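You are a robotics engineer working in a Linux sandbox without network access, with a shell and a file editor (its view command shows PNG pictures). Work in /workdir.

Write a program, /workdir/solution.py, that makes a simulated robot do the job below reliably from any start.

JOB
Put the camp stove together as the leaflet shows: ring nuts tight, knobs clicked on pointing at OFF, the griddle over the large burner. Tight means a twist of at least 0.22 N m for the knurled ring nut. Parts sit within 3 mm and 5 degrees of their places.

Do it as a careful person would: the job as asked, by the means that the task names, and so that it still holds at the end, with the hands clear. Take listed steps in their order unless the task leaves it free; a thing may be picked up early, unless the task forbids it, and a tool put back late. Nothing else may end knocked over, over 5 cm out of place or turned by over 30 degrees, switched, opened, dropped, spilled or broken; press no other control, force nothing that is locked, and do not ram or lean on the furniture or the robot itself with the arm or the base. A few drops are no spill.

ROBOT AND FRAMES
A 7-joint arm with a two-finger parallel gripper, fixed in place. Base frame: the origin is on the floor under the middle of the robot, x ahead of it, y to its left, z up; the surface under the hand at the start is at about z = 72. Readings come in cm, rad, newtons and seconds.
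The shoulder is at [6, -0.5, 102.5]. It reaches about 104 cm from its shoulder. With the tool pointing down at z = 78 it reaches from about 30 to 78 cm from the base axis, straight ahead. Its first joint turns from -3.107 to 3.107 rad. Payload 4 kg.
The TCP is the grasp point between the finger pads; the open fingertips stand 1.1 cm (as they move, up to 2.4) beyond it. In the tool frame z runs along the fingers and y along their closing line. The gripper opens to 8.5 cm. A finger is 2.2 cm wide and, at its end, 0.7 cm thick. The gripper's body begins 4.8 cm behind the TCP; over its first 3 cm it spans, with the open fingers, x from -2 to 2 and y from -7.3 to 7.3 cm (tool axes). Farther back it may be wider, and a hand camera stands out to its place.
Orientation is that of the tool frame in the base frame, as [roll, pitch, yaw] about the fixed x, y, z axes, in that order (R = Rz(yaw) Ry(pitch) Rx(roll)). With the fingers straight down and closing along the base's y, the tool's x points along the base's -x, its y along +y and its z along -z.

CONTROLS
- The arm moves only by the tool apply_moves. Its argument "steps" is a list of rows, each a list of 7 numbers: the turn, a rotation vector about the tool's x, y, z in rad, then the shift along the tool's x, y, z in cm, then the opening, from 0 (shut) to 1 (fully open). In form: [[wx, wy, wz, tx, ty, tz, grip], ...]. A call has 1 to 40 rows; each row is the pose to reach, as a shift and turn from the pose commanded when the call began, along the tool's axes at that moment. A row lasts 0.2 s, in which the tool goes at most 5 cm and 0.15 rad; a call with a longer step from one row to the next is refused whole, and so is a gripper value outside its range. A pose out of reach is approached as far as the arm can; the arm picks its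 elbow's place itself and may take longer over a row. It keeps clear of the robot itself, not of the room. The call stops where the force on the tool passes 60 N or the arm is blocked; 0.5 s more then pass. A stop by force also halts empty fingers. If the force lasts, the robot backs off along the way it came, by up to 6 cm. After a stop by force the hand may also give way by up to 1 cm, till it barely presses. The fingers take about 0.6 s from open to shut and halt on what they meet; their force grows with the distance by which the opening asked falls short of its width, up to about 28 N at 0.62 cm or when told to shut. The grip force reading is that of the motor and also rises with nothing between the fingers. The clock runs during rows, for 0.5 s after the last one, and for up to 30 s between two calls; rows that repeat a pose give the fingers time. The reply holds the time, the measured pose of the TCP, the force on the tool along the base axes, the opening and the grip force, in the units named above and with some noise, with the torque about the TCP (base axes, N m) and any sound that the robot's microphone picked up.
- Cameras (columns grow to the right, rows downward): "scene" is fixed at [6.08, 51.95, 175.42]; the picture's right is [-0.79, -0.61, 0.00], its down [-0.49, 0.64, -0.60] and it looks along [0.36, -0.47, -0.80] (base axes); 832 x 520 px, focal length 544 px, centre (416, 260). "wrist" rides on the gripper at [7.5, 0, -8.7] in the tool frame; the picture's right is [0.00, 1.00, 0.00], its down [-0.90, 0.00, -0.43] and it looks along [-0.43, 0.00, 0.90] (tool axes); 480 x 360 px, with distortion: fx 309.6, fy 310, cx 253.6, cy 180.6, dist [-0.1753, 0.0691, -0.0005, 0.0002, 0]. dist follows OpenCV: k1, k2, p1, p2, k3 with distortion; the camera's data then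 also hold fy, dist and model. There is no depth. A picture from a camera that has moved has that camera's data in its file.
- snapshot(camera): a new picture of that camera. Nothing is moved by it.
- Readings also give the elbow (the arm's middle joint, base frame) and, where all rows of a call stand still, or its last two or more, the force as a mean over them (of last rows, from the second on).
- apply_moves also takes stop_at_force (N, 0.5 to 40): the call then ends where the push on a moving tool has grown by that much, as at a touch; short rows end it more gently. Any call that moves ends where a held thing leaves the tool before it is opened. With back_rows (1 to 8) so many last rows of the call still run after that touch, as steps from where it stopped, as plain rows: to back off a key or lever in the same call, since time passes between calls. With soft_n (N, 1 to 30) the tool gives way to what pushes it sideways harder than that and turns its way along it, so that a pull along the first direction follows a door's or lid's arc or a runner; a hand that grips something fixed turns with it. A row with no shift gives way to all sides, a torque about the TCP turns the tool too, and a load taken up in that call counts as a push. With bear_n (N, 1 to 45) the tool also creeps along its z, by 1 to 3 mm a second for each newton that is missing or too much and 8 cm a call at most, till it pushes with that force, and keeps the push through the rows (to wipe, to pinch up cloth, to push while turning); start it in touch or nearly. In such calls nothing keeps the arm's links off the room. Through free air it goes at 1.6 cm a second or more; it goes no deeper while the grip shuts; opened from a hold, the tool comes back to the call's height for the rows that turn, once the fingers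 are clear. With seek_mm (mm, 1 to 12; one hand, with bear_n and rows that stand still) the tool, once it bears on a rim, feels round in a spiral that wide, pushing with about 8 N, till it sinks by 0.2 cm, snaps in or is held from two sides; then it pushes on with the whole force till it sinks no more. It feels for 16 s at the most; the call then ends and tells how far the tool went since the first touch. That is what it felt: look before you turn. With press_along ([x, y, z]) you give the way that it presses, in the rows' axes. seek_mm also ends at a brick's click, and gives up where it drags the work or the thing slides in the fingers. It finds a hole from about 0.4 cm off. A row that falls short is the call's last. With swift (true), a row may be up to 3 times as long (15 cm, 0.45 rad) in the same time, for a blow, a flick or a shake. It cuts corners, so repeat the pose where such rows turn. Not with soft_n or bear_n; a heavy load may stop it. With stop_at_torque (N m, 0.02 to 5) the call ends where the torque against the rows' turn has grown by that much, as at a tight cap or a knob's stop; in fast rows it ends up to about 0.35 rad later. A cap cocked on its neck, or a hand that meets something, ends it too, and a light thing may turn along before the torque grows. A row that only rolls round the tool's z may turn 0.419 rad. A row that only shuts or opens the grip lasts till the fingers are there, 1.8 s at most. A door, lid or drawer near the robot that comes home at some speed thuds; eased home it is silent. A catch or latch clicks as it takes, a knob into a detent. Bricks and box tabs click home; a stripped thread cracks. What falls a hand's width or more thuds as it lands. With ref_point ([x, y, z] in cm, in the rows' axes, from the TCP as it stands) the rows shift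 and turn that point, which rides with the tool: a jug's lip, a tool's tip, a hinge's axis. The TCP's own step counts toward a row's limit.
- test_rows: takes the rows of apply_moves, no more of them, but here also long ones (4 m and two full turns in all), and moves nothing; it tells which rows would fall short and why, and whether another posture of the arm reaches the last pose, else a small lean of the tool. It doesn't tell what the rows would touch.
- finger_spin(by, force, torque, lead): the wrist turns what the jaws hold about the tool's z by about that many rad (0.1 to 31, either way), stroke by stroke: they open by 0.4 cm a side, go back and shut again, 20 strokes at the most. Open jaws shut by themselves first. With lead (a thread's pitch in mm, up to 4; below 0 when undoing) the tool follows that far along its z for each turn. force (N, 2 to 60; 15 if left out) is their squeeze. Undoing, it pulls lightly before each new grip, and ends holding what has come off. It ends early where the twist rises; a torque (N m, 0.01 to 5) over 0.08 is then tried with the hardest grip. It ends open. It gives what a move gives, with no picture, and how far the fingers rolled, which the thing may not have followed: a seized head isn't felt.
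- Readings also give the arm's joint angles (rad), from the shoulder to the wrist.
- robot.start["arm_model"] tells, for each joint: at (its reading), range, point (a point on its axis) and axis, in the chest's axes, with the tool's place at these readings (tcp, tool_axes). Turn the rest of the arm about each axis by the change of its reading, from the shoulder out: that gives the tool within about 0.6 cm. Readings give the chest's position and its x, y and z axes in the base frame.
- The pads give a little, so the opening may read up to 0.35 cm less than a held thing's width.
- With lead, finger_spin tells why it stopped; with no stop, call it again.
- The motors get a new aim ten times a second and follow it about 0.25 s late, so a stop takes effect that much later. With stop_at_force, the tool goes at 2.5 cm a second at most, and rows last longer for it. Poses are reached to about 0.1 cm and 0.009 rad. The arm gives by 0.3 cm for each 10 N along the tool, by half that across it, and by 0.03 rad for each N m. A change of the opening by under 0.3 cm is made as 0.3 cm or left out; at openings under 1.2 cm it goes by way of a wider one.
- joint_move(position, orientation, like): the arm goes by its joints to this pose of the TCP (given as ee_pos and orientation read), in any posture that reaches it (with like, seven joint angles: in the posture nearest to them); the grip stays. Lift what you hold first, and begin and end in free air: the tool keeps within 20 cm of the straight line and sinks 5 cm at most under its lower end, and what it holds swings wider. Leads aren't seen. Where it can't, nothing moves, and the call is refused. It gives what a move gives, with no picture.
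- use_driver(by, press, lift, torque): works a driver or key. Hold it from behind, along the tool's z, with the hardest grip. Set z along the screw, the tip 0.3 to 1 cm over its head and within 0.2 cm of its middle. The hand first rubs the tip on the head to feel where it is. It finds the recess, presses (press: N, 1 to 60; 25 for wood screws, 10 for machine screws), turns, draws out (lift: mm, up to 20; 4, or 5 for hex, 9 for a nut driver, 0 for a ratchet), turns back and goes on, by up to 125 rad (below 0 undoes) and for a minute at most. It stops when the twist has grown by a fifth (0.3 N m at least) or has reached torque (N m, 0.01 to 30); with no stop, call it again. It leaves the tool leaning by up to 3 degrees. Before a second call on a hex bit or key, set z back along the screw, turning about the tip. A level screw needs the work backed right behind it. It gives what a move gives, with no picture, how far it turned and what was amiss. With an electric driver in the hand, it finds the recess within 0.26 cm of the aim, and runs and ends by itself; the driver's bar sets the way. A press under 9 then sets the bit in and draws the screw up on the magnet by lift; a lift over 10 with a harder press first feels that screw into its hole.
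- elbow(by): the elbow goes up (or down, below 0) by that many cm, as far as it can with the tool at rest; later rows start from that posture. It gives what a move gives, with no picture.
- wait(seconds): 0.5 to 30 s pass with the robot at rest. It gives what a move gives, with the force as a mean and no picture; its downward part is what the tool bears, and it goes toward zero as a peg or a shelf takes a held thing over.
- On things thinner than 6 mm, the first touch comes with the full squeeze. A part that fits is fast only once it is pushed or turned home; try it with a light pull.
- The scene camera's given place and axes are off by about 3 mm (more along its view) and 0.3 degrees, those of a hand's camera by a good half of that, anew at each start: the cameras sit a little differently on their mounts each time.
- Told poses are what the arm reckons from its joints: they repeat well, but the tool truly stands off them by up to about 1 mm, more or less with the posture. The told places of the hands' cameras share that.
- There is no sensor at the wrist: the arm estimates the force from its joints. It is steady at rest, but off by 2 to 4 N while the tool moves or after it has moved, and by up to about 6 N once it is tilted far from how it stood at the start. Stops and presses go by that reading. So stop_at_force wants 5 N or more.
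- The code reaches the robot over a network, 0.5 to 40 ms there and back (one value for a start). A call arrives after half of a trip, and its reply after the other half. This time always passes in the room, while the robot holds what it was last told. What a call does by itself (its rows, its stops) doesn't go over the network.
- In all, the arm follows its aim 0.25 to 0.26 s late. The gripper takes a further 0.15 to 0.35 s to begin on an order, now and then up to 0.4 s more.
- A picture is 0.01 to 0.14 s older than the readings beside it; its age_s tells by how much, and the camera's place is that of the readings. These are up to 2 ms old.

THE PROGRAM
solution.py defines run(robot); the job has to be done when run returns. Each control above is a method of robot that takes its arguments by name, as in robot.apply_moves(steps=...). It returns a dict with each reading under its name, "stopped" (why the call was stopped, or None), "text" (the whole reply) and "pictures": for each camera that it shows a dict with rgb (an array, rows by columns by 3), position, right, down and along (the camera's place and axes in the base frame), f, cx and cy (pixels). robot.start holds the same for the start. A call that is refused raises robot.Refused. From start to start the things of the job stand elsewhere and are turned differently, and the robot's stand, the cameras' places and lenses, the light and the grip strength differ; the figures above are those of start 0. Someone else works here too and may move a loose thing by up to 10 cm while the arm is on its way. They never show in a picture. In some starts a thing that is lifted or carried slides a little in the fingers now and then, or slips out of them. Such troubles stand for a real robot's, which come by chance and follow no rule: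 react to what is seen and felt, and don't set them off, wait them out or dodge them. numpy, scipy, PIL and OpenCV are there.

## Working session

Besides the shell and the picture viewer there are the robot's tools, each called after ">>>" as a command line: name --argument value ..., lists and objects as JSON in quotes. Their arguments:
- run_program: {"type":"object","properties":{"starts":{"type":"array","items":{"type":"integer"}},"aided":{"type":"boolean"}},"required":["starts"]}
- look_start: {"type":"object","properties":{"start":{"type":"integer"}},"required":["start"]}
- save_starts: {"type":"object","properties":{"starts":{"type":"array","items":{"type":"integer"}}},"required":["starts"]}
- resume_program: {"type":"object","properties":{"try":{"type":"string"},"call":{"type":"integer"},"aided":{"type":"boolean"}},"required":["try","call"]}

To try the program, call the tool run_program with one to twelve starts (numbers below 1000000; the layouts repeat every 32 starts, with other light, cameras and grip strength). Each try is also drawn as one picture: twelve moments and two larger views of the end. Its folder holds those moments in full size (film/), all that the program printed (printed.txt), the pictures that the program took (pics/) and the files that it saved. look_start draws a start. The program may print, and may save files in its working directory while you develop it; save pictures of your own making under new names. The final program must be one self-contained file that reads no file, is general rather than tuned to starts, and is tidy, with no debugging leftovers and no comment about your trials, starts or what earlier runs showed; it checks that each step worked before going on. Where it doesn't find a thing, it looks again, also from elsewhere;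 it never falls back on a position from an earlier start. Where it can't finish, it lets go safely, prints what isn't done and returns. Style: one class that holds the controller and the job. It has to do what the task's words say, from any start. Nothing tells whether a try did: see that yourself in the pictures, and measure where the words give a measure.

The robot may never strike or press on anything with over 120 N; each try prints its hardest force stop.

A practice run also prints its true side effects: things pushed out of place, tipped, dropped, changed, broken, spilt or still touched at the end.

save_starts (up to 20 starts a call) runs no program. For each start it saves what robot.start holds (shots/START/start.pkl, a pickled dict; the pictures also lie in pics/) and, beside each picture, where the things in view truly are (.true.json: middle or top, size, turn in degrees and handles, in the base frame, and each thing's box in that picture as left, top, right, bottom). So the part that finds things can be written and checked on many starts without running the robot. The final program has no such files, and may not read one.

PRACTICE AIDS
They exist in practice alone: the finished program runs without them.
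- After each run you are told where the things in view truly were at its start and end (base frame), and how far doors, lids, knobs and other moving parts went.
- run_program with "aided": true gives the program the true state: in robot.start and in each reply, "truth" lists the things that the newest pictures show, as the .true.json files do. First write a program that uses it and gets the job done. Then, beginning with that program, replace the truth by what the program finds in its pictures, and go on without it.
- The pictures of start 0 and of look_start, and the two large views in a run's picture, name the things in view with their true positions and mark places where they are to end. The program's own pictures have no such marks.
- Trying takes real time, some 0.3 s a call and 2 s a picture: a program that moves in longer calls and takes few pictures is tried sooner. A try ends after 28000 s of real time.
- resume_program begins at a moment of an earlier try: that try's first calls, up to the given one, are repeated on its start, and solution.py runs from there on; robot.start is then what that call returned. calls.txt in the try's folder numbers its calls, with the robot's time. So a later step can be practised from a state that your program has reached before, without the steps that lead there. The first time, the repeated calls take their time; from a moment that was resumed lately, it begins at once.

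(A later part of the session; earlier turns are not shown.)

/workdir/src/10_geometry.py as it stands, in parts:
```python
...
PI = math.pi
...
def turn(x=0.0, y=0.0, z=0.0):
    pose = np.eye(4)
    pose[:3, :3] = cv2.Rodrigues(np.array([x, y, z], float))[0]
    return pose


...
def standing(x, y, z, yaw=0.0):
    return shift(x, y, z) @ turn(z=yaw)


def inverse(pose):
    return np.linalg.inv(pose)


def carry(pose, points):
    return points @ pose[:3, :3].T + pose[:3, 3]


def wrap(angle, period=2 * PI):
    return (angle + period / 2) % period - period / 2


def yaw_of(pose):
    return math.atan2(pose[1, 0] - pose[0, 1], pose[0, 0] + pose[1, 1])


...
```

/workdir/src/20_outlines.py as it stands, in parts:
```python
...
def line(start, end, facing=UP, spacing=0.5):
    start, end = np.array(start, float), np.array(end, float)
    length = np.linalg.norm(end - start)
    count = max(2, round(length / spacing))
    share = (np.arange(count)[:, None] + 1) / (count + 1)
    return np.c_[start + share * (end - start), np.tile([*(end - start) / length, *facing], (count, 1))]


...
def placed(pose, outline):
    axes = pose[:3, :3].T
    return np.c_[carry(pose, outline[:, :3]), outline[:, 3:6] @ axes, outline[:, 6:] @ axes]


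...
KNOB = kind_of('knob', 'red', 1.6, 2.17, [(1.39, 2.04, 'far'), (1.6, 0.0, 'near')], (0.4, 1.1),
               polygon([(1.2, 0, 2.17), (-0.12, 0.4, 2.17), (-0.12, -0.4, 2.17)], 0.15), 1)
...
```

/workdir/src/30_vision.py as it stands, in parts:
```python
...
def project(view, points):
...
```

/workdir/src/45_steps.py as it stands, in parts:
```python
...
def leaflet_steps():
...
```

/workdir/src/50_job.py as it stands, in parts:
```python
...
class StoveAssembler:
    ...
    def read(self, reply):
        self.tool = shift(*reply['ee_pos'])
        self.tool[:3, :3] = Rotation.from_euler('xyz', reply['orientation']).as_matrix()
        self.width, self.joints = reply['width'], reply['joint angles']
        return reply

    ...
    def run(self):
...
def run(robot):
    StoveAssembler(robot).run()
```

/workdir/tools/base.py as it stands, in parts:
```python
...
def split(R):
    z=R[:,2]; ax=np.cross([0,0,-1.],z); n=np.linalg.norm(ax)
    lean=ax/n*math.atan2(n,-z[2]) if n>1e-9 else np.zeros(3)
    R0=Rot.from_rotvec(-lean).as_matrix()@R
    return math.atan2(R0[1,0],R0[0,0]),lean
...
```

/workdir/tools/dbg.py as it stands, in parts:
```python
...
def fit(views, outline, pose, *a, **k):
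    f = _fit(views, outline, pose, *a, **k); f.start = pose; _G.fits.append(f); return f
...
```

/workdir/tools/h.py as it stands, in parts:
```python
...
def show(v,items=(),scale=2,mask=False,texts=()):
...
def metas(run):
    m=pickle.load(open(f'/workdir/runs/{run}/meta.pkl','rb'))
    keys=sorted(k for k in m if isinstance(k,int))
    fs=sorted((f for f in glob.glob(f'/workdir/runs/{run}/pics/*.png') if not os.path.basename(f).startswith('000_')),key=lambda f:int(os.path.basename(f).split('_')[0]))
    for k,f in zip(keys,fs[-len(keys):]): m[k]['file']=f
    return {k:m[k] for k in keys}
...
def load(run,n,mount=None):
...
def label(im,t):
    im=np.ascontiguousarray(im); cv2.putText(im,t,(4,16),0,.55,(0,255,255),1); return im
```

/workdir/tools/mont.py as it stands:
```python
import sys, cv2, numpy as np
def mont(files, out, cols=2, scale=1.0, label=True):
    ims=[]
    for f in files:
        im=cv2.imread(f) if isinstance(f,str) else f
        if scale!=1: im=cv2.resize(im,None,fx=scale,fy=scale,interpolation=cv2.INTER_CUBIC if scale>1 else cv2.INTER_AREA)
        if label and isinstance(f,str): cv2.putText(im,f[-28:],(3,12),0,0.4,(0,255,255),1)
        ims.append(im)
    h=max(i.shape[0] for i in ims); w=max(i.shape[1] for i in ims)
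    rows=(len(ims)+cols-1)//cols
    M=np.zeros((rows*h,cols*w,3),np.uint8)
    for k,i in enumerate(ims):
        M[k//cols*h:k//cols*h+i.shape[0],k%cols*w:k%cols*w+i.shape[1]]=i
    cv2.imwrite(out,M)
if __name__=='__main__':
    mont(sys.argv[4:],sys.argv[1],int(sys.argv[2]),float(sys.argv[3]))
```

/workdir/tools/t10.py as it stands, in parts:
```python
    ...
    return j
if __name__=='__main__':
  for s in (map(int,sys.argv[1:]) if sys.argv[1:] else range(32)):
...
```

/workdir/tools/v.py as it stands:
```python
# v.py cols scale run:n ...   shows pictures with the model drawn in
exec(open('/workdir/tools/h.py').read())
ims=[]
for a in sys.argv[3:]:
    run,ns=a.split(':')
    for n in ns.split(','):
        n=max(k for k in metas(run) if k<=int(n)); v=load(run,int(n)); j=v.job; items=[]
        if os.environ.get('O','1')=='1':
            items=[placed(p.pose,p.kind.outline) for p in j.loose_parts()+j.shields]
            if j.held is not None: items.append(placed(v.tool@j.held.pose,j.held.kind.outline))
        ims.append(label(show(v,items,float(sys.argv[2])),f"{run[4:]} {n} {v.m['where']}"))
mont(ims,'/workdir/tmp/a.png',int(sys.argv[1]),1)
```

View /workdir/tmp/a.png

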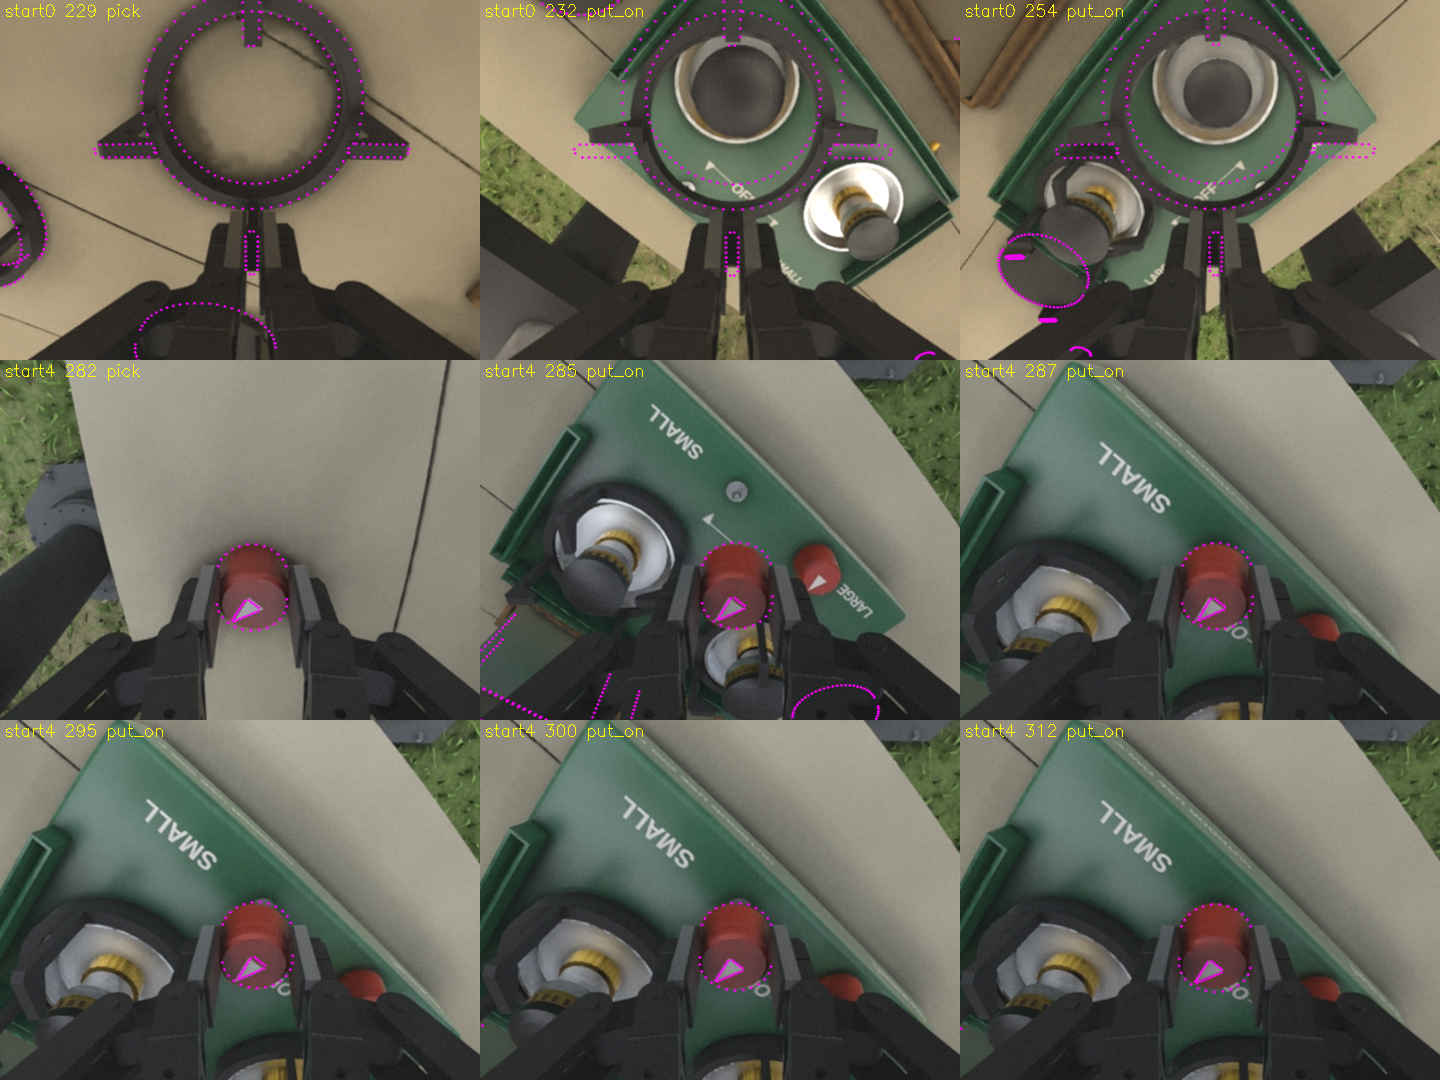

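```bash
cd /workdir; sed -n '/STEP 1 /,/STEP 2/p' runs/011_start19/log.txt | cut -c1-150 | head -8;  sed -n '/STEP 1 /,/STEP 2/p' runs/011_start8/log.txt | cut -c1-150; sed -n '/STEP 17/,$p' runs/011_start8/log.txt | cut -c1-250 | head -14; for s in 0 4 8 12 19 25; do grep -A8 -E "STEP (0|1) " runs/011_start$s/log.txt | grep -E "picked|hold" | cut -c1-170; done; sed -n '/STEP 17/,$p' runs/011_start25/log.txt | grep plan; sed -n '/STEP 15/,$p' runs/011_start19/log.txt | grep -E "plan|shield|confirm" | cut -c1-170
```

```text
[  58  102.7] STEP 1 drip bowl
[  58  102.7]   plan r80 az12 roll0.55 lean[-21.  -6.] room 1.07 cpu 0.2
[  60  105.4]   confirm m0.81 s0.97 [ 0.13 -0.04  0.  ] [0. 0. 0.] TRUE d[-0.06  0.15  0.  ] tilt 0 yaw -69.0/0
[  60  105.4]   plan r80 az12 roll0.55 lean[-21.  -6.] room 1.13 cpu 0.2
[  62  107.4]   confirm m0.64 s0.81 [ 0.05 -0.04  0.  ] [0. 0. 0.] TRUE d[-0.11  0.19  0.  ] tilt 0 yaw -69.0/0
[  64  110.3] MISHAP in pick : the fingers met something on their way to the drip bowl | ['m0.81 s0.97 [-0.02 -0.04  0.  ] [0. 0. 0.]', 'm0.64 s0.81 [
[  67  114.4]   plan r80 az12 roll0.56 lean[-21.  -6.] room 1.14 cpu 0.2
[  69  116.0]   confirm m0.82 s0.95 [-0.02  0.02  0.  ] [0. 0. 0.] TRUE d[-0.09  0.17  0.  ] tilt 0 yaw -69.0/0
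[  58  106.0] STEP 1 drip bowl
[  58  106.0]   plan r78 az50 roll0.41 lean[-21.  -6.] room 0.67 cpu 0.2
[  60  109.9]   confirm m0.85 s0.95 [ 0.01 -0.03  0.  ] [0. 0. 0.] TRUE d[-0.07  0.    0.  ] tilt 0 yaw 4.0/0
[  60  109.9]   plan r78 az50 roll0.41 lean[-21.  -6.] room 0.67 cpu 0.2
[  62  112.0]   confirm m0.81 s0.81 [ 0.01 -0.01  0.  ] [0. 0. 0.] TRUE d[-0.08  0.01  0.  ] tilt 0 yaw 4.0/0
[  64  114.5] MISHAP in pick : the fingers met something on their way to the drip bowl | ['m0.85 s0.95 [ 0.01 -0.03  0.  ] [0. 0. 0.]', 'm0.81 s0.81 [
[  66  117.1]   plan r78 az50 roll0.41 lean[-21.  -6.] room 0.67 cpu 0.2
[  69  119.2]   confirm m0.83 s0.95 [-0.02 -0.    0.  ] [0. 0. 0.] TRUE d[-0.06  0.01  0.  ] tilt 0 yaw 4.0/0
[  69  119.2]   plan r78 az50 roll0.41 lean[-21.  -6.] room 0.67 cpu 0.2
[  71  121.2]   confirm m0.82 s0.81 [ 0.03 -0.01  0.  ] [0. 0. 0.] TRUE d[-0.09  0.02  0.  ] tilt 0 yaw 4.0/0
[  76  126.8]   picked w 0.31 m0.83/0.84 vs plan [ 0.11 -0.09  0.03] [ 0.2  0.3 -0.4] free [-0.01  0.01  0.02] [0.1 0.1 0. ]
[  78  132.8]   hold  m0.60 | m0.83 px2.2  w 0.31 TRUE d[-0.15  0.01 -0.09] tilt 2 yaw 4.0/0
[  78  132.8]   follow r46 az50 roll0.42 lean[-22.  -6.] m0.86 s0.40 [0.01 0.04 0.01] [0.  0.  0.3] | m0.97 s1.00 [0.02 0.   0.  ] [0. 0. 0.]
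[  80  134.3]   hold SLID m0.61 | m0.85 px2.8 [-0.01 -0.06 -0.25] [0.3 1.7 0.2] w 0.31 TRUE d[-0.16  0.07  0.07] tilt 2 yaw 4.0/0
[  82  139.3]   press 6.0 gap -0.16 xy [ 0.01 -0.03] stopped [1.1, -0.4, 0.7]
[  85  142.2]   seat m0.73 s0.89 [-0.08  0.08 -0.01] [-0.3 -0.5  0. ] TRUE d[-0.13  0.06 -0.  ] tilt 0 yaw 3.0/0
[  85  142.2] STEP 2 ring nut
[ 364  912.8] STEP 17 long wind shield
[ 365  915.5] OUT OF REACH find/measure_shield/look_at [39.23, 46.11, 95.26] [1.906, 0.6, 1.005, 2.063, 1.721, -0.019, -2.396]
[ 366  916.3] OUT OF REACH find/measure_shield/look_at [39.2, 46.14, 95.27] [1.906, 0.6, 1.005, 2.063, 1.723, -0.021, -2.398]
[ 367  917.0] OUT OF REACH find/measure_shield/look_at [39.2, 46.14, 95.27] [1.906, 0.6, 1.005, 2.063, 1.723, -0.021, -2.398]
[ 368  917.7] OUT OF REACH find/measure_shield/look_at [39.2, 46.14, 95.27] [1.906, 0.6, 1.005, 2.063, 1.723, -0.021, -2.398]
[ 368  917.7] MISHAP in find/measure_shield/look_at : the arm fell short of a pose | []
[ 370  919.5] OUT OF REACH recover [39.08, 46.09, 95.36] [1.922, 0.606, 1.03, 2.065, 1.726, -0.035, -2.403]
[ 371  920.3] OUT OF REACH recover [39.11, 46.07, 95.39] [1.922, 0.606, 1.028, 2.065, 1.726, -0.035, -2.403]
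[ 372  921.0] OUT OF REACH recover [39.11, 46.07, 95.38] [1.922, 0.606, 1.028, 2.065, 1.726, -0.035, -2.403]
[ 372  921.0] MISHAP in recover : the arm fell short of a pose | []
[ 372  921.0] SKIP long wind shield the arm fell short of a pose
[ 373  921.9] OUT OF REACH  [39.09, 46.09, 95.55] [1.95, 0.625, 1.08, 2.063, 1.726, -0.072, -2.412]
[ 374  922.6] OUT OF REACH  [39.11, 46.07, 95.57] [1.95, 0.625, 1.08, 2.063, 1.726, -0.073, -2.412]
[ 375  923.4] OUT OF REACH  [39.11, 46.07, 95.57] [1.95, 0.625, 1.08, 2.063, 1.726, -0.073, -2.412]
[  51   88.2]   picked w 0.23 m0.77/0.77 vs plan [0.09 0.03 0.  ] [-0.5  0.3  1.1] free [-0.  0.  0.] [-0.   0.1 -0. ]
[  53   94.9]   hold  m0.33 | m0.37 px8.0  w 0.23 TRUE d[-0.23 -0.04 -0.33] tilt 5 yaw 135.0/-15
[  55   96.3]   hold  m0.28 | m0.38 px7.9  w 0.23 TRUE d[-0.14  0.01 -0.26] tilt 5 yaw 135.0/-15
[  68  115.5]   picked w 0.4 m0.81/0.82 vs plan [ 0.11  0.03 -0.  ] [0.1 0.5 2.1] free [-0.   -0.01 -0.01] [-0.1 -0.1  0. ]
[  70  120.7]   hold SLID m0.86 px2.9 | m0.86 [ 0.04  0.01 -0.16] [ 2.1 -0.1  0. ] w 0.4 TRUE d[-0.19 -0.08 -0.04] tilt 2 yaw 107.0/15
[  72  122.1]   hold  m0.85 px0.3 | m0.85  w 0.4 TRUE d[-0.15  0.02 -0.  ] tilt 1 yaw 107.0/15
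[  50   90.9]   picked w 0.43 m0.78/0.79 vs plan [ 0.05  0.06 -0.01] [-0.2  0.5  1.1] free [ 0.03 -0.03 -0.04] [-0.1 -0.2 -0. ]
[  52   98.0]   hold  m0.83 px2.1 | m0.53  w 0.43 TRUE d[ 0.01 -0.11 -0.16] tilt 2 yaw 35.0/30
[  54   99.4]   hold  m0.82 px2.2 | m0.82  w 0.43 TRUE d[ 0.01 -0.14 -0.12] tilt 2 yaw 35.0/30
[  67  118.1]   picked w 0.36 m0.84/0.84 vs plan [ 0.08  0.05 -0.05] [0.3 0.1 0.2] free [ 0.   -0.01 -0.01] [-0.  0. -0.]
[  69  123.9]   hold SLID m0.84 | m0.84 px2.6 [ 0.04  0.02 -0.13] [1.8 0.8 0.1] w 0.36 TRUE d[-0.07 -0.07 -0.02] tilt 2 yaw 127.0/30
[  71  125.3]   hold  m0.86 px0.6 | m0.86  w 0.36 TRUE d[-0.07 -0.09 -0.04] tilt 0 yaw 127.0/30
[  50   90.9]   picked w 0.31 m0.82/0.83 vs plan [ 0.07 -0.03 -0.01] [-0.   0.4 -0. ] free [ 0.02 -0.02 -0.03] [-0.1 -0.  -0.1]
[  52   97.2]   hold SLID m0.52 | m0.83 px2.6 [-0.02 -0.04 -0.21] [0.5 1.8 0. ] w 0.31 TRUE d[-0.14 -0.04 -0.01] tilt 2 yaw -116.0/30
[  54   98.8]   hold  m0.85 px0.8 | m0.85  w 0.31 TRUE d[-0.07  0.01 -0.04] tilt 1 yaw -115.0/30
[  55   93.1]   picked w 0.35 m0.79/0.79 vs plan [ 0.09  0.05 -0.  ] [-0.2  0.9  2.1] free [0. 0. 0.] [ 0.  0. -0.]
[  57  101.2]   hold  m0.53 | m0.73 px2.2  w 0.35 TRUE d[-0.09 -0.04 -0.19] tilt 2 yaw -106.0/46
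[  59  102.7]   hold  m0.53 | m0.75 px2.5  w 0.35 TRUE d[-0.08 -0.02 -0.2 ] tilt 2 yaw -106.0/46
[  72  122.6]   picked w 0.35 m0.84/0.85 vs plan [0.09 0.03 0.05] [0.1 0.4 0.1] free [ 0.01 -0.01  0.02] [-0.1  0.1  0. ]
[  74  128.9]   hold SLID m0.57 | m0.87 px2.5 [-0.1  -0.01 -0.15] [-2.1 -0.6 -0.3] w 0.32 TRUE d[-0.02 -0.11  0.04] tilt 3 yaw -122.0/-60
[  76  130.5]   hold  m0.90 px0.8 | m0.90  w 0.32 TRUE d[-0.12 -0.08  0.02] tilt 1 yaw -122.0/-60
[  50   86.4]   picked w 0.35 m0.82/0.84 vs plan [-0.11 -0.04 -0.04] [-0.1  0.2 -0.2] free [0.   0.06 0.06] [0.3 0.1 0. ]
[  52   93.6]   hold SLID m0.88 px3.8 | m0.87 [ 0.07  0.08 -0.15] [2.  0.6 0.1] w 0.35 TRUE d[-0.09  0.02  0.04] tilt 3 yaw 14.0/31
[  54   95.1]   hold  m0.86 px1.0 | m0.86  w 0.35 TRUE d[-0.04  0.05  0.06] tilt 1 yaw 14.0/31
[  50   90.8]   picked w 0.44 m0.79/0.79 vs plan [-0.01 -0.06  0.01] [ 0.1 -0.2 -1. ] free [-0.02  0.02  0.03] [-0.   0.2 -0. ]
[  52   97.1]   hold SLID m0.54 | m0.77 px3.9 [ 0.01 -0.03 -0.29] [ 0.2  1.7 -0. ] w 0.44 TRUE d[-0.13  0.07  0.09] tilt 2 yaw 80.0/33
[  54   98.6]   hold  m0.80 | m0.80 px0.8  w 0.44 TRUE d[-0.16  0.09  0.1 ] tilt 1 yaw 80.0/33
[  67  117.5]   picked w 0.28 m0.90/0.90 vs plan [-0.06 -0.06  0.  ] [-0.   0.1  1. ] free [ 0.01 -0.01  0.02] [-0.2  0.   0. ]
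[  69  122.6]   hold SLID m0.44 | m0.85 px5.8 [-0.04  0.   -0.44] [-3.  -2.  -0.2] w 0.28 TRUE d[ 0.11 -0.05  0.2 ] tilt 5 yaw -91.0/-42
[  71  124.0]   hold  m0.91 px1.2 | m0.91  w 0.28 TRUE d[ 0.05 -0.09  0.1 ] tilt 1 yaw -91.0/-42
[ 402  975.5]   plan r74 az54 roll1.70 lean[-5. -0.] room 5.00 cpu 0.0
[ 404  979.0]   plan r74 az54 roll1.70 lean[-5. -0.] room 5.00 cpu 0.0
[ 410  987.1]   picked w 0.24 m0.73/0.73 vs plan [0. 0. 0.] [0. 0. 0.] free [0. 0. 0.] [0. 0. 0.]
[ 350  860.7] STEP 15 short wind shield
[ 354  866.5]   shield m0.64 s1.00 [ 0.04 -0.01 -0.  ] [-0.3  0.   0.5] [-0.06  0.19 -0.  ] [-0.3  0.   0.5] TRUE d[-0.25 -0.08  0.  ] tilt 2 yaw -90.0/-90
[ 354  866.5]   plan r69 az9 roll1.41 lean[ 0. -0.] room 1.64 cpu 0.1
[ 356  870.4]   confirm m0.52 s1.00 [ 0.01  0.03 -0.  ] [ 0.1 -0.  -0.8] TRUE d[-0.27 -0.07  0.01] tilt 2 yaw -90.0/-91
[ 356  870.4]   plan r69 az9 roll1.40 lean[ 0. -0.] room 1.64 cpu 0.1
[ 358  872.3]   confirm m0.56 s1.00 [0.01 0.06 0.02] [ 0.6 -0.   0.6] TRUE d[-0.28 -0.06 -0.01] tilt 2 yaw -90.0/-91
[ 362  878.6]   picked w 0.24 m0.52/0.56 vs plan [0. 0. 0.] [0. 0. 0.] free [0. 0. 0.] [0. 0. 0.]
[ 371  893.7] STEP 16 short wind shield
[ 375  899.2]   shield m0.76 s1.00 [ 0.02 -0.43  0.06] [-2.2 -0.   0.1] [-0.08 -0.23  0.06] [-2.2 -0.   0.1] TRUE d[ 0.22 -0.2  -0.05] tilt 2 yaw -91.0/-91
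[ 375  899.2]   plan r68 az-3 roll1.62 lean[ 2. -0.] room 1.73 cpu 0.1
[ 377  902.9]   confirm m0.76 s1.00 [ 0.01 -0.2   0.  ] [-1.2  0.  -0.2] TRUE d[ 0.32 -0.2  -0.06] tilt 2 yaw -91.0/-91
[ 377  902.9]   plan r68 az-3 roll1.61 lean[3. 0.] room 1.69 cpu 0.1
[ 379  904.8]   confirm m0.71 s1.00 [ 0.01 -0.24 -0.01] [-1.4 -0.  -0.2] TRUE d[ 0.43 -0.19 -0.06] tilt 2 yaw -91.0/-91
[ 383  911.2]   picked w 0.24 m0.76/0.71 vs plan [0. 0. 0.] [0. 0. 0.] free [0. 0. 0.] [0. 0. 0.]
[ 392  924.1] STEP 17 long wind shield
[ 396  928.8]   shield m0.84 s1.00 [-0.09 -0.22  0.01] [ 0.6 -0.  -0.9] [ 0.21 -0.82  0.01] [ 0.6 -0.  -0.9] TRUE d[ 0.35 -0.02 -0.01] tilt 2 yaw -92.0/-92
[ 396  928.8]   plan r72 az2 roll1.50 lean[-1. -0.] room 5.00 cpu 0.1
[ 398  932.3]   confirm m0.74 s0.80 [-0.03  0.02 -0.03] [-0.2 -0.  -0.2] TRUE d[ 0.32 -0.04  0.01] tilt 2 yaw -92.0/-92
[ 398  932.3]   plan r72 az2 roll1.50 lean[-1. -0.] room 5.00 cpu 0.1
[ 400  934.3]   confirm m0.66 s0.89 [ 0.01 -0.03 -0.04] [-0.4 -0.   0.1] TRUE d[ 0.32 -0.04  0.05] tilt 2 yaw -92.0/-92
[ 404  940.5]   picked w 0.24 m0.74/0.66 vs plan [0. 0. 0.] [0. 0. 0.] free [0. 0. 0.] [0. 0. 0.]
```

```bash
cd /workdir; python3 tools/v.py 3 1 011_start0:373,375,377,379,415,417,419,421,426
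```

```text
(no output)
```

View /workdir/tmp/a.png

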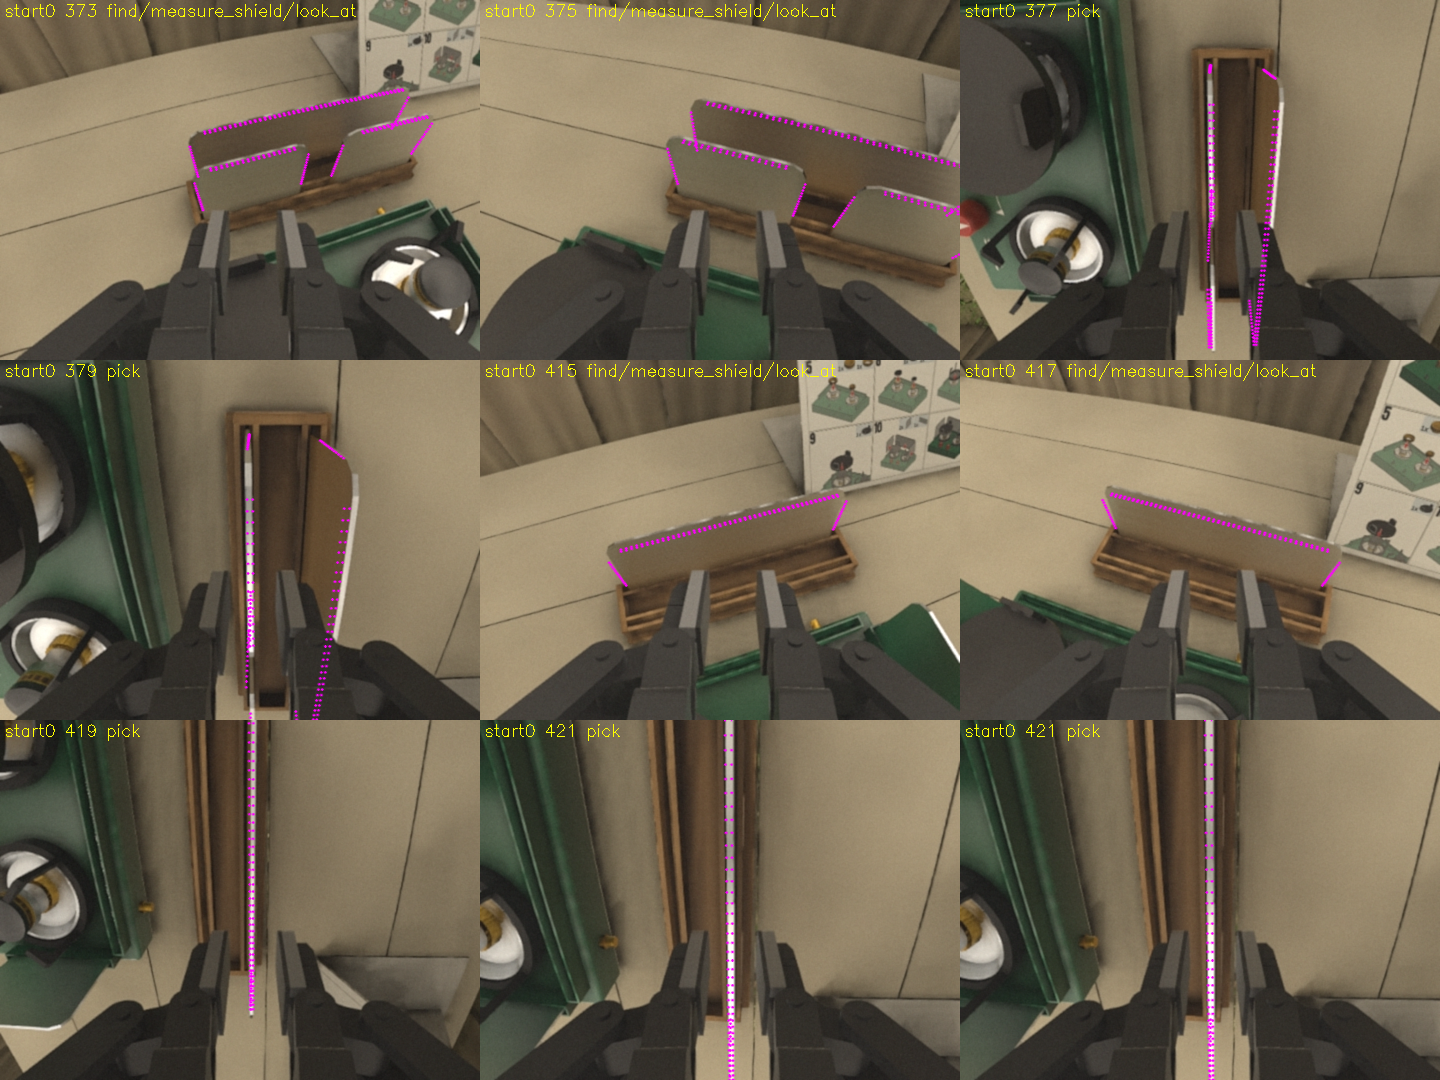

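```bash
cd /workdir; sed -n '/STEP 12/,/STEP 13/p' runs/011_start25/log.txt | grep -E "plan|picked" | cut -c1-170; cat > tools/z.py <<'EOF'
# z.py cols zoom half run:n[@u,v] ...  crops
exec(open('/workdir/tools/h.py').read())
ims=[]; z=float(sys.argv[2]); h=int(sys.argv[3])
for a in sys.argv[4:]:
    a,_,at=a.partition('@'); run,ns=a.split(':')
    for n in ns.split(','):
        n=max(k for k in metas(run) if k<=int(n)); v=load(run,n); j=v.job; items=[]
        if os.environ.get('O','1')=='1' and j.held is not None: items.append(placed(v.tool@j.held.pose,j.held.kind.outline))
        u,w=map(int,at.split(',')) if at else (253,220)
        im=show(v,items,z); im=cv2.copyMakeBorder(im,*[int(h*z)]*4,0)[int(w*z):int((w+2*h)*z),int(u*z):int((u+2*h)*z)]
        ims.append(label(im,f"{run[4:]} {n}"))
mont(ims,'/workdir/tmp/a.png',int(sys.argv[1]),1)
EOF
O=0 python3 tools/z.py 4 3 55 011_start25:293,297,302 011_start25:308@253,150 011_start4:282,285,287 011_start4:285@257,131
```

```text
[ 289  798.0]   plan r62 az11 roll0.33 lean[-0.  0.] room 5.00 cpu 0.0
[ 291  801.3]   plan r62 az11 roll0.33 lean[-0.  0.] room 5.00 cpu 0.0
[ 298  809.3]   picked w 2.92 m0.78/0.86 vs plan [-0.11  0.02  0.03] [-0.  -0.  -0.4] free [-0.02  0.02 -0.1 ] [-0.3 -1.  -0. ]
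```

View /workdir/tmp/a.png

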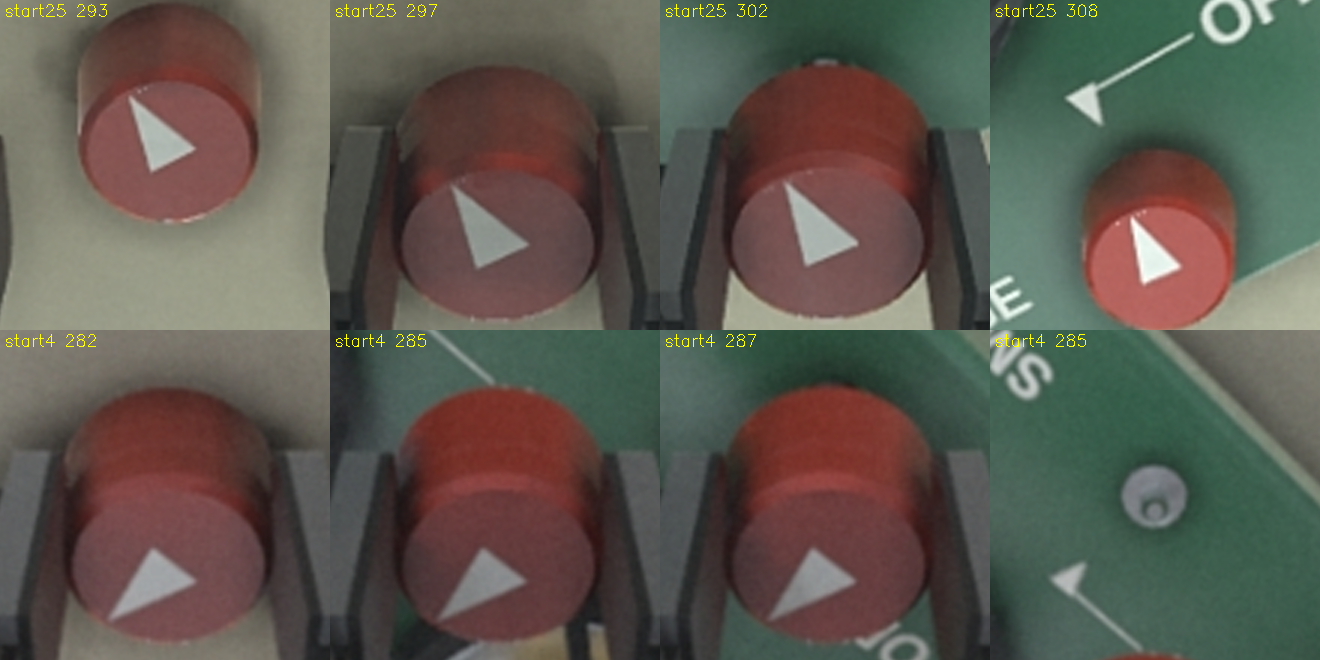

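```bash
cd /workdir; cat > tools/k1.py <<'EOF'
exec(open('/workdir/tools/h.py').read())
for run in sys.argv[1:]:
    M=metas(run); steps=pickle.load(open(f'runs/{run}/meta.pkl','rb'))
    for k in (12,13):
        a=steps[f'step{k}'][0]; b=steps.get(f'step{k+1}',(a+14,))[0]; out=[]
        for n in M:
            if not a<n<=b: continue
            v=load(run,n); j=v.job; w=v.m['where']
            if j.held is not None: P=v.tool@j.held.pose
            elif 'seat' in w: P=j.stove@leaflet_steps()[k].seat@turn(z=PI/2)
            else: continue
            f=fit([v],KNOB.marks,P,(.3,.3,0,0,0,.2),3.)
            ref=j.stove@turn(z=PI/2) if 'put_on' in w else P
            out.append(f"{n} {w[-6:]} m{f.match:.2f} yaw {math.degrees(wrap(yaw_of(f.pose)-yaw_of(ref))):.1f} d{(inverse(P)@f.pose)[:2,3]}")
        print(run[4:],k,' | '.join(out))
EOF
python3 tools/k1.py 011_start{0,4,8,12,19,25}; O=0 python3 tools/z.py 2 4 90 011_start0:379@280,100 011_start0:417@200,190 011_start0:415@330,180 011_start25:419@380,250
```

```text
start0 12 292 pick m0.94 yaw -0.2 d[-0.01 -0.05] | 296 put_on m0.95 yaw 0.6 d[0.08 0.07] | 298 put_on m0.95 yaw 0.8 d[0.09 0.1 ] | 304 k_seat m0.91 yaw 0.1 d[-0.    0.03]
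start0 13 312 pick m0.95 yaw 0.3 d[-0.06 -0.08] | 315 put_on m0.97 yaw 0.1 d[-0.02 -0.04] | 317 put_on m0.97 yaw 0.3 d[-0.04 -0.01] | 322 k_seat m0.88 yaw 0.2 d[ 0.03 -0.02]
start4 12 263 pick m0.91 yaw 0.8 d[-0.05  0.02] | 266 put_on m0.96 yaw 1.0 d[ 0.19 -0.03] | 268 put_on m0.94 yaw 0.6 d[ 0.02 -0.05] | 274 k_seat m0.90 yaw 0.6 d[ 0.03 -0.  ]
start4 13 282 pick m0.97 yaw 1.3 d[-0.09  0.04] | 285 put_on m0.97 yaw -0.0 d[ 0.13 -0.05] | 287 put_on m0.97 yaw 0.0 d[ 0.12 -0.07]
start8 12 272 pick m0.98 yaw 0.1 d[-0.03  0.03] | 276 put_on m0.97 yaw -0.5 d[ 0.15 -0.12] | 278 put_on m0.94 yaw -0.5 d[ 0.01 -0.01] | 283 k_seat m0.94 yaw -0.4 d[0.06 0.02]
start8 13 291 pick m0.97 yaw 1.6 d[ 0.02 -0.12] | 294 put_on m0.97 yaw 1.8 d[-0.05 -0.02] | 296 put_on m0.97 yaw 1.8 d[-0.06  0.01] | 301 k_seat m0.93 yaw 1.5 d[0.01 0.01]
start12 12 267 pick m0.99 yaw 0.0 d[0.2  0.01] | 270 put_on m0.99 yaw 0.2 d[-0.04  0.02] | 272 put_on m0.99 yaw -0.3 d[-0.03  0.01] | 278 k_seat m0.96 yaw -0.6 d[ 0.02 -0.05]
start12 13 286 pick m0.98 yaw -0.1 d[0.06 0.09] | 289 put_on m0.99 yaw -0.3 d[-0.02 -0.06] | 291 put_on m0.99 yaw -0.2 d[-0.01 -0.03] | 297 k_seat m0.98 yaw -0.2 d[ 0.   -0.07]
start19 12 299 pick m0.99 yaw 0.6 d[-0.05  0.06] | 302 put_on m0.98 yaw 1.1 d[-0.11  0.02] | 304 put_on m0.98 yaw 1.0 d[-0.11  0.03] | 310 k_seat m0.96 yaw 0.6 d[0.08 0.07]
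start19 13 318 pick m0.98 yaw 0.9 d[-0.06  0.04] | 321 put_on m0.98 yaw 0.6 d[-0.02 -0.02] | 323 put_on m0.98 yaw 0.3 d[-0.06 -0.04] | 329 k_seat m0.96 yaw 0.7 d[-0.03  0.05]
start25 12 297 pick m0.98 yaw -0.5 d[-0.13  0.03] | 300 put_on m0.99 yaw -1.8 d[ 0.03 -0.02] | 302 put_on m0.99 yaw -1.8 d[ 0.03 -0.01] | 308 k_seat m0.98 yaw -3.7 d[-0.02 -0.03]
start25 13 316 pick m0.99 yaw 0.8 d[0.06 0.03] | 319 put_on m0.99 yaw 0.4 d[-0.04  0.06] | 321 put_on m0.99 yaw 0.4 d[-0.02  0.06] | 327 k_seat m0.98 yaw 0.4 d[0.01 0.02]
```

View /workdir/tmp/a.png

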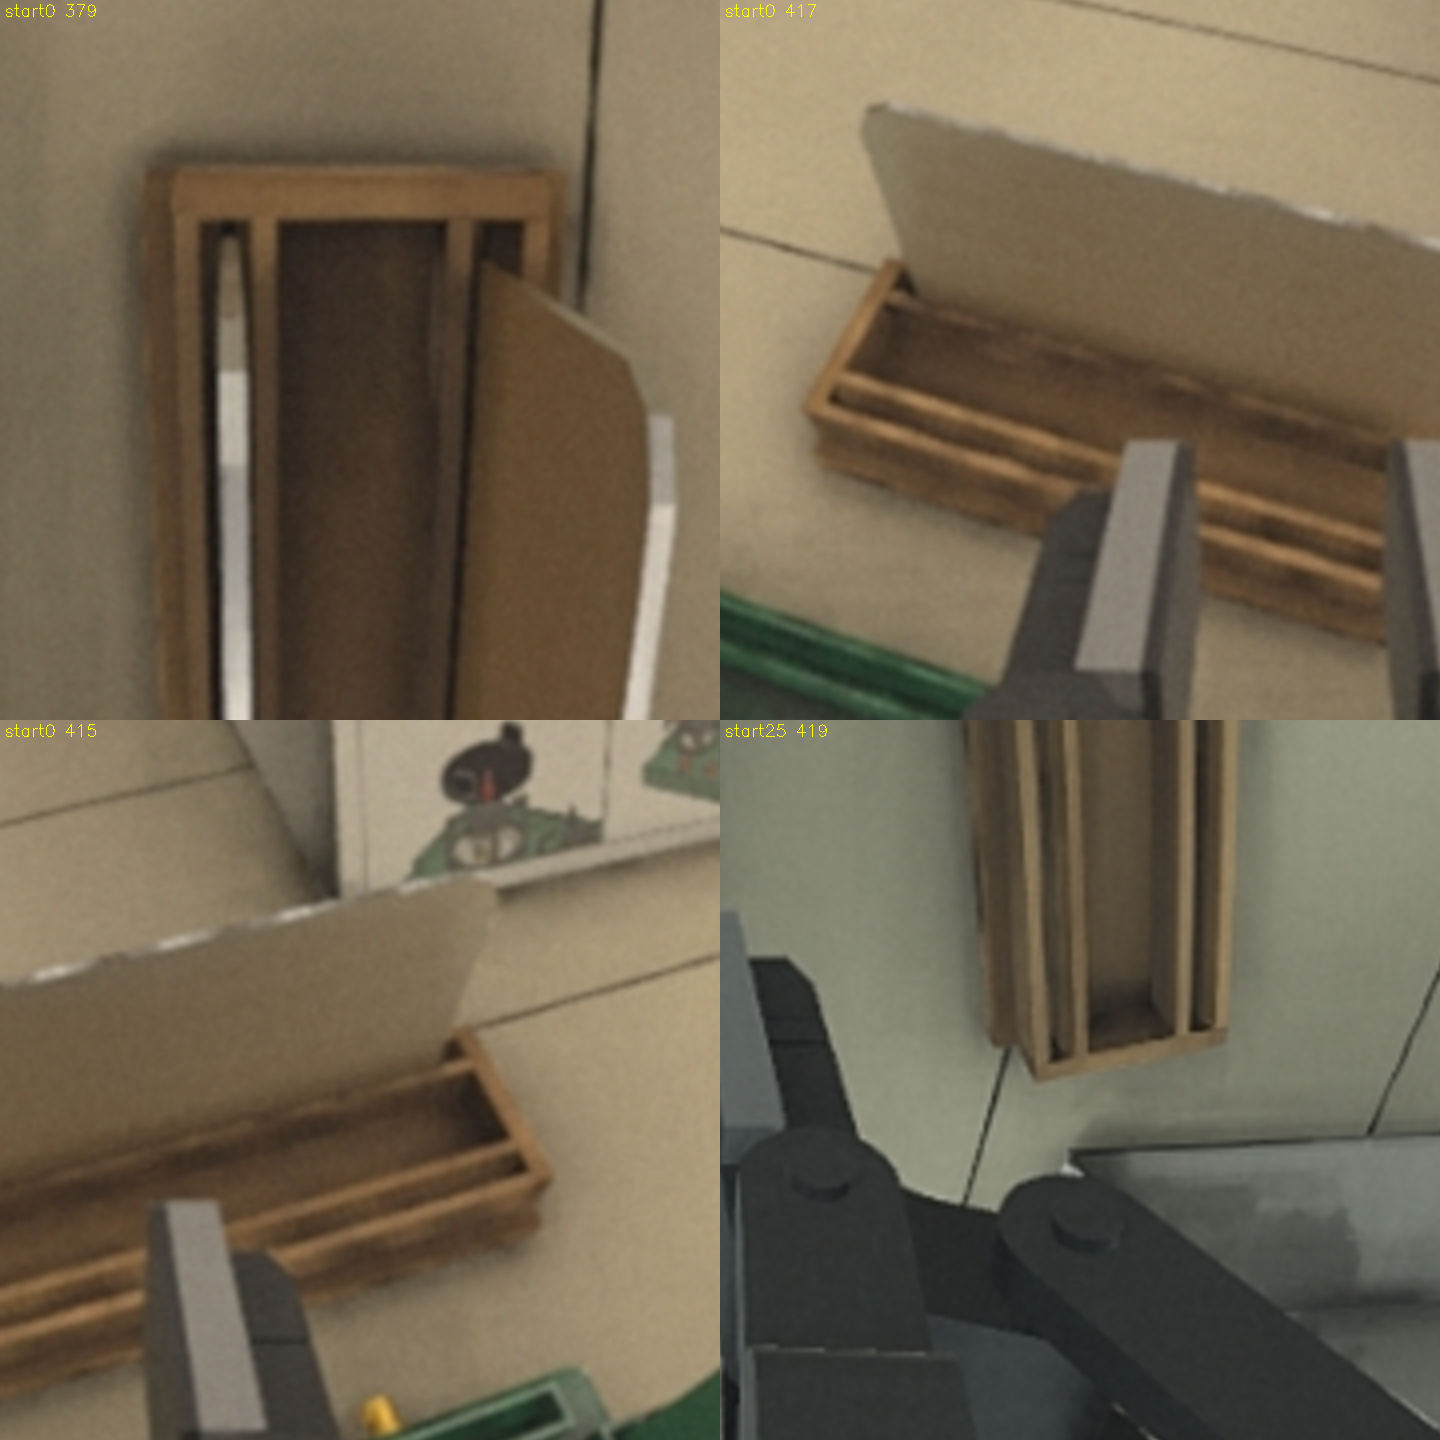

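```bash
cd /workdir; cat > tools/r1.py <<'EOF'
exec(open('/workdir/tools/h.py').read())
def rect(v,frame,z,xr,yr,k=40):
    x,y=np.meshgrid(np.arange(*xr,1/k),np.arange(*yr,1/k)); P=carry(frame,np.stack([x,y,0*x+z],-1))
    im=cv2.remap(np.ascontiguousarray(v.raw[...,::-1]),project(v,P).astype(np.float32),None,cv2.INTER_CUBIC)
    im=np.clip(im*1.5,0,255).astype(np.uint8)
    for a in range(math.ceil(xr[0]),int(xr[1])+1): u=int((a-xr[0])*k); cv2.line(im,(u,0),(u,8),(255,255,0)); cv2.putText(im,str(a),(u,20),0,.35,(255,255,0))
    for a in range(math.ceil(yr[0]),int(yr[1])+1): u=int((a-yr[0])*k); cv2.line(im,(0,u),(im.shape[1],u),(255,255,0) if a==0 else (120,120,0)) if a%2==0 else None; cv2.putText(im,str(a),(2,u),0,.35,(255,255,0))
    return im
if __name__=='__main__':
    F=standing(67.9,-5.35,72,math.radians(-91))
    ims=[label(rect(load('011_start0',n),F,2.8,(-16,16),(-5,5),24),str(n)) for n in (373,375,377,379,398,400,415,417)]
    mont(ims,'tmp/a.png',2,1)
EOF
python3 tools/r1.py
```

```text
(no output)
```

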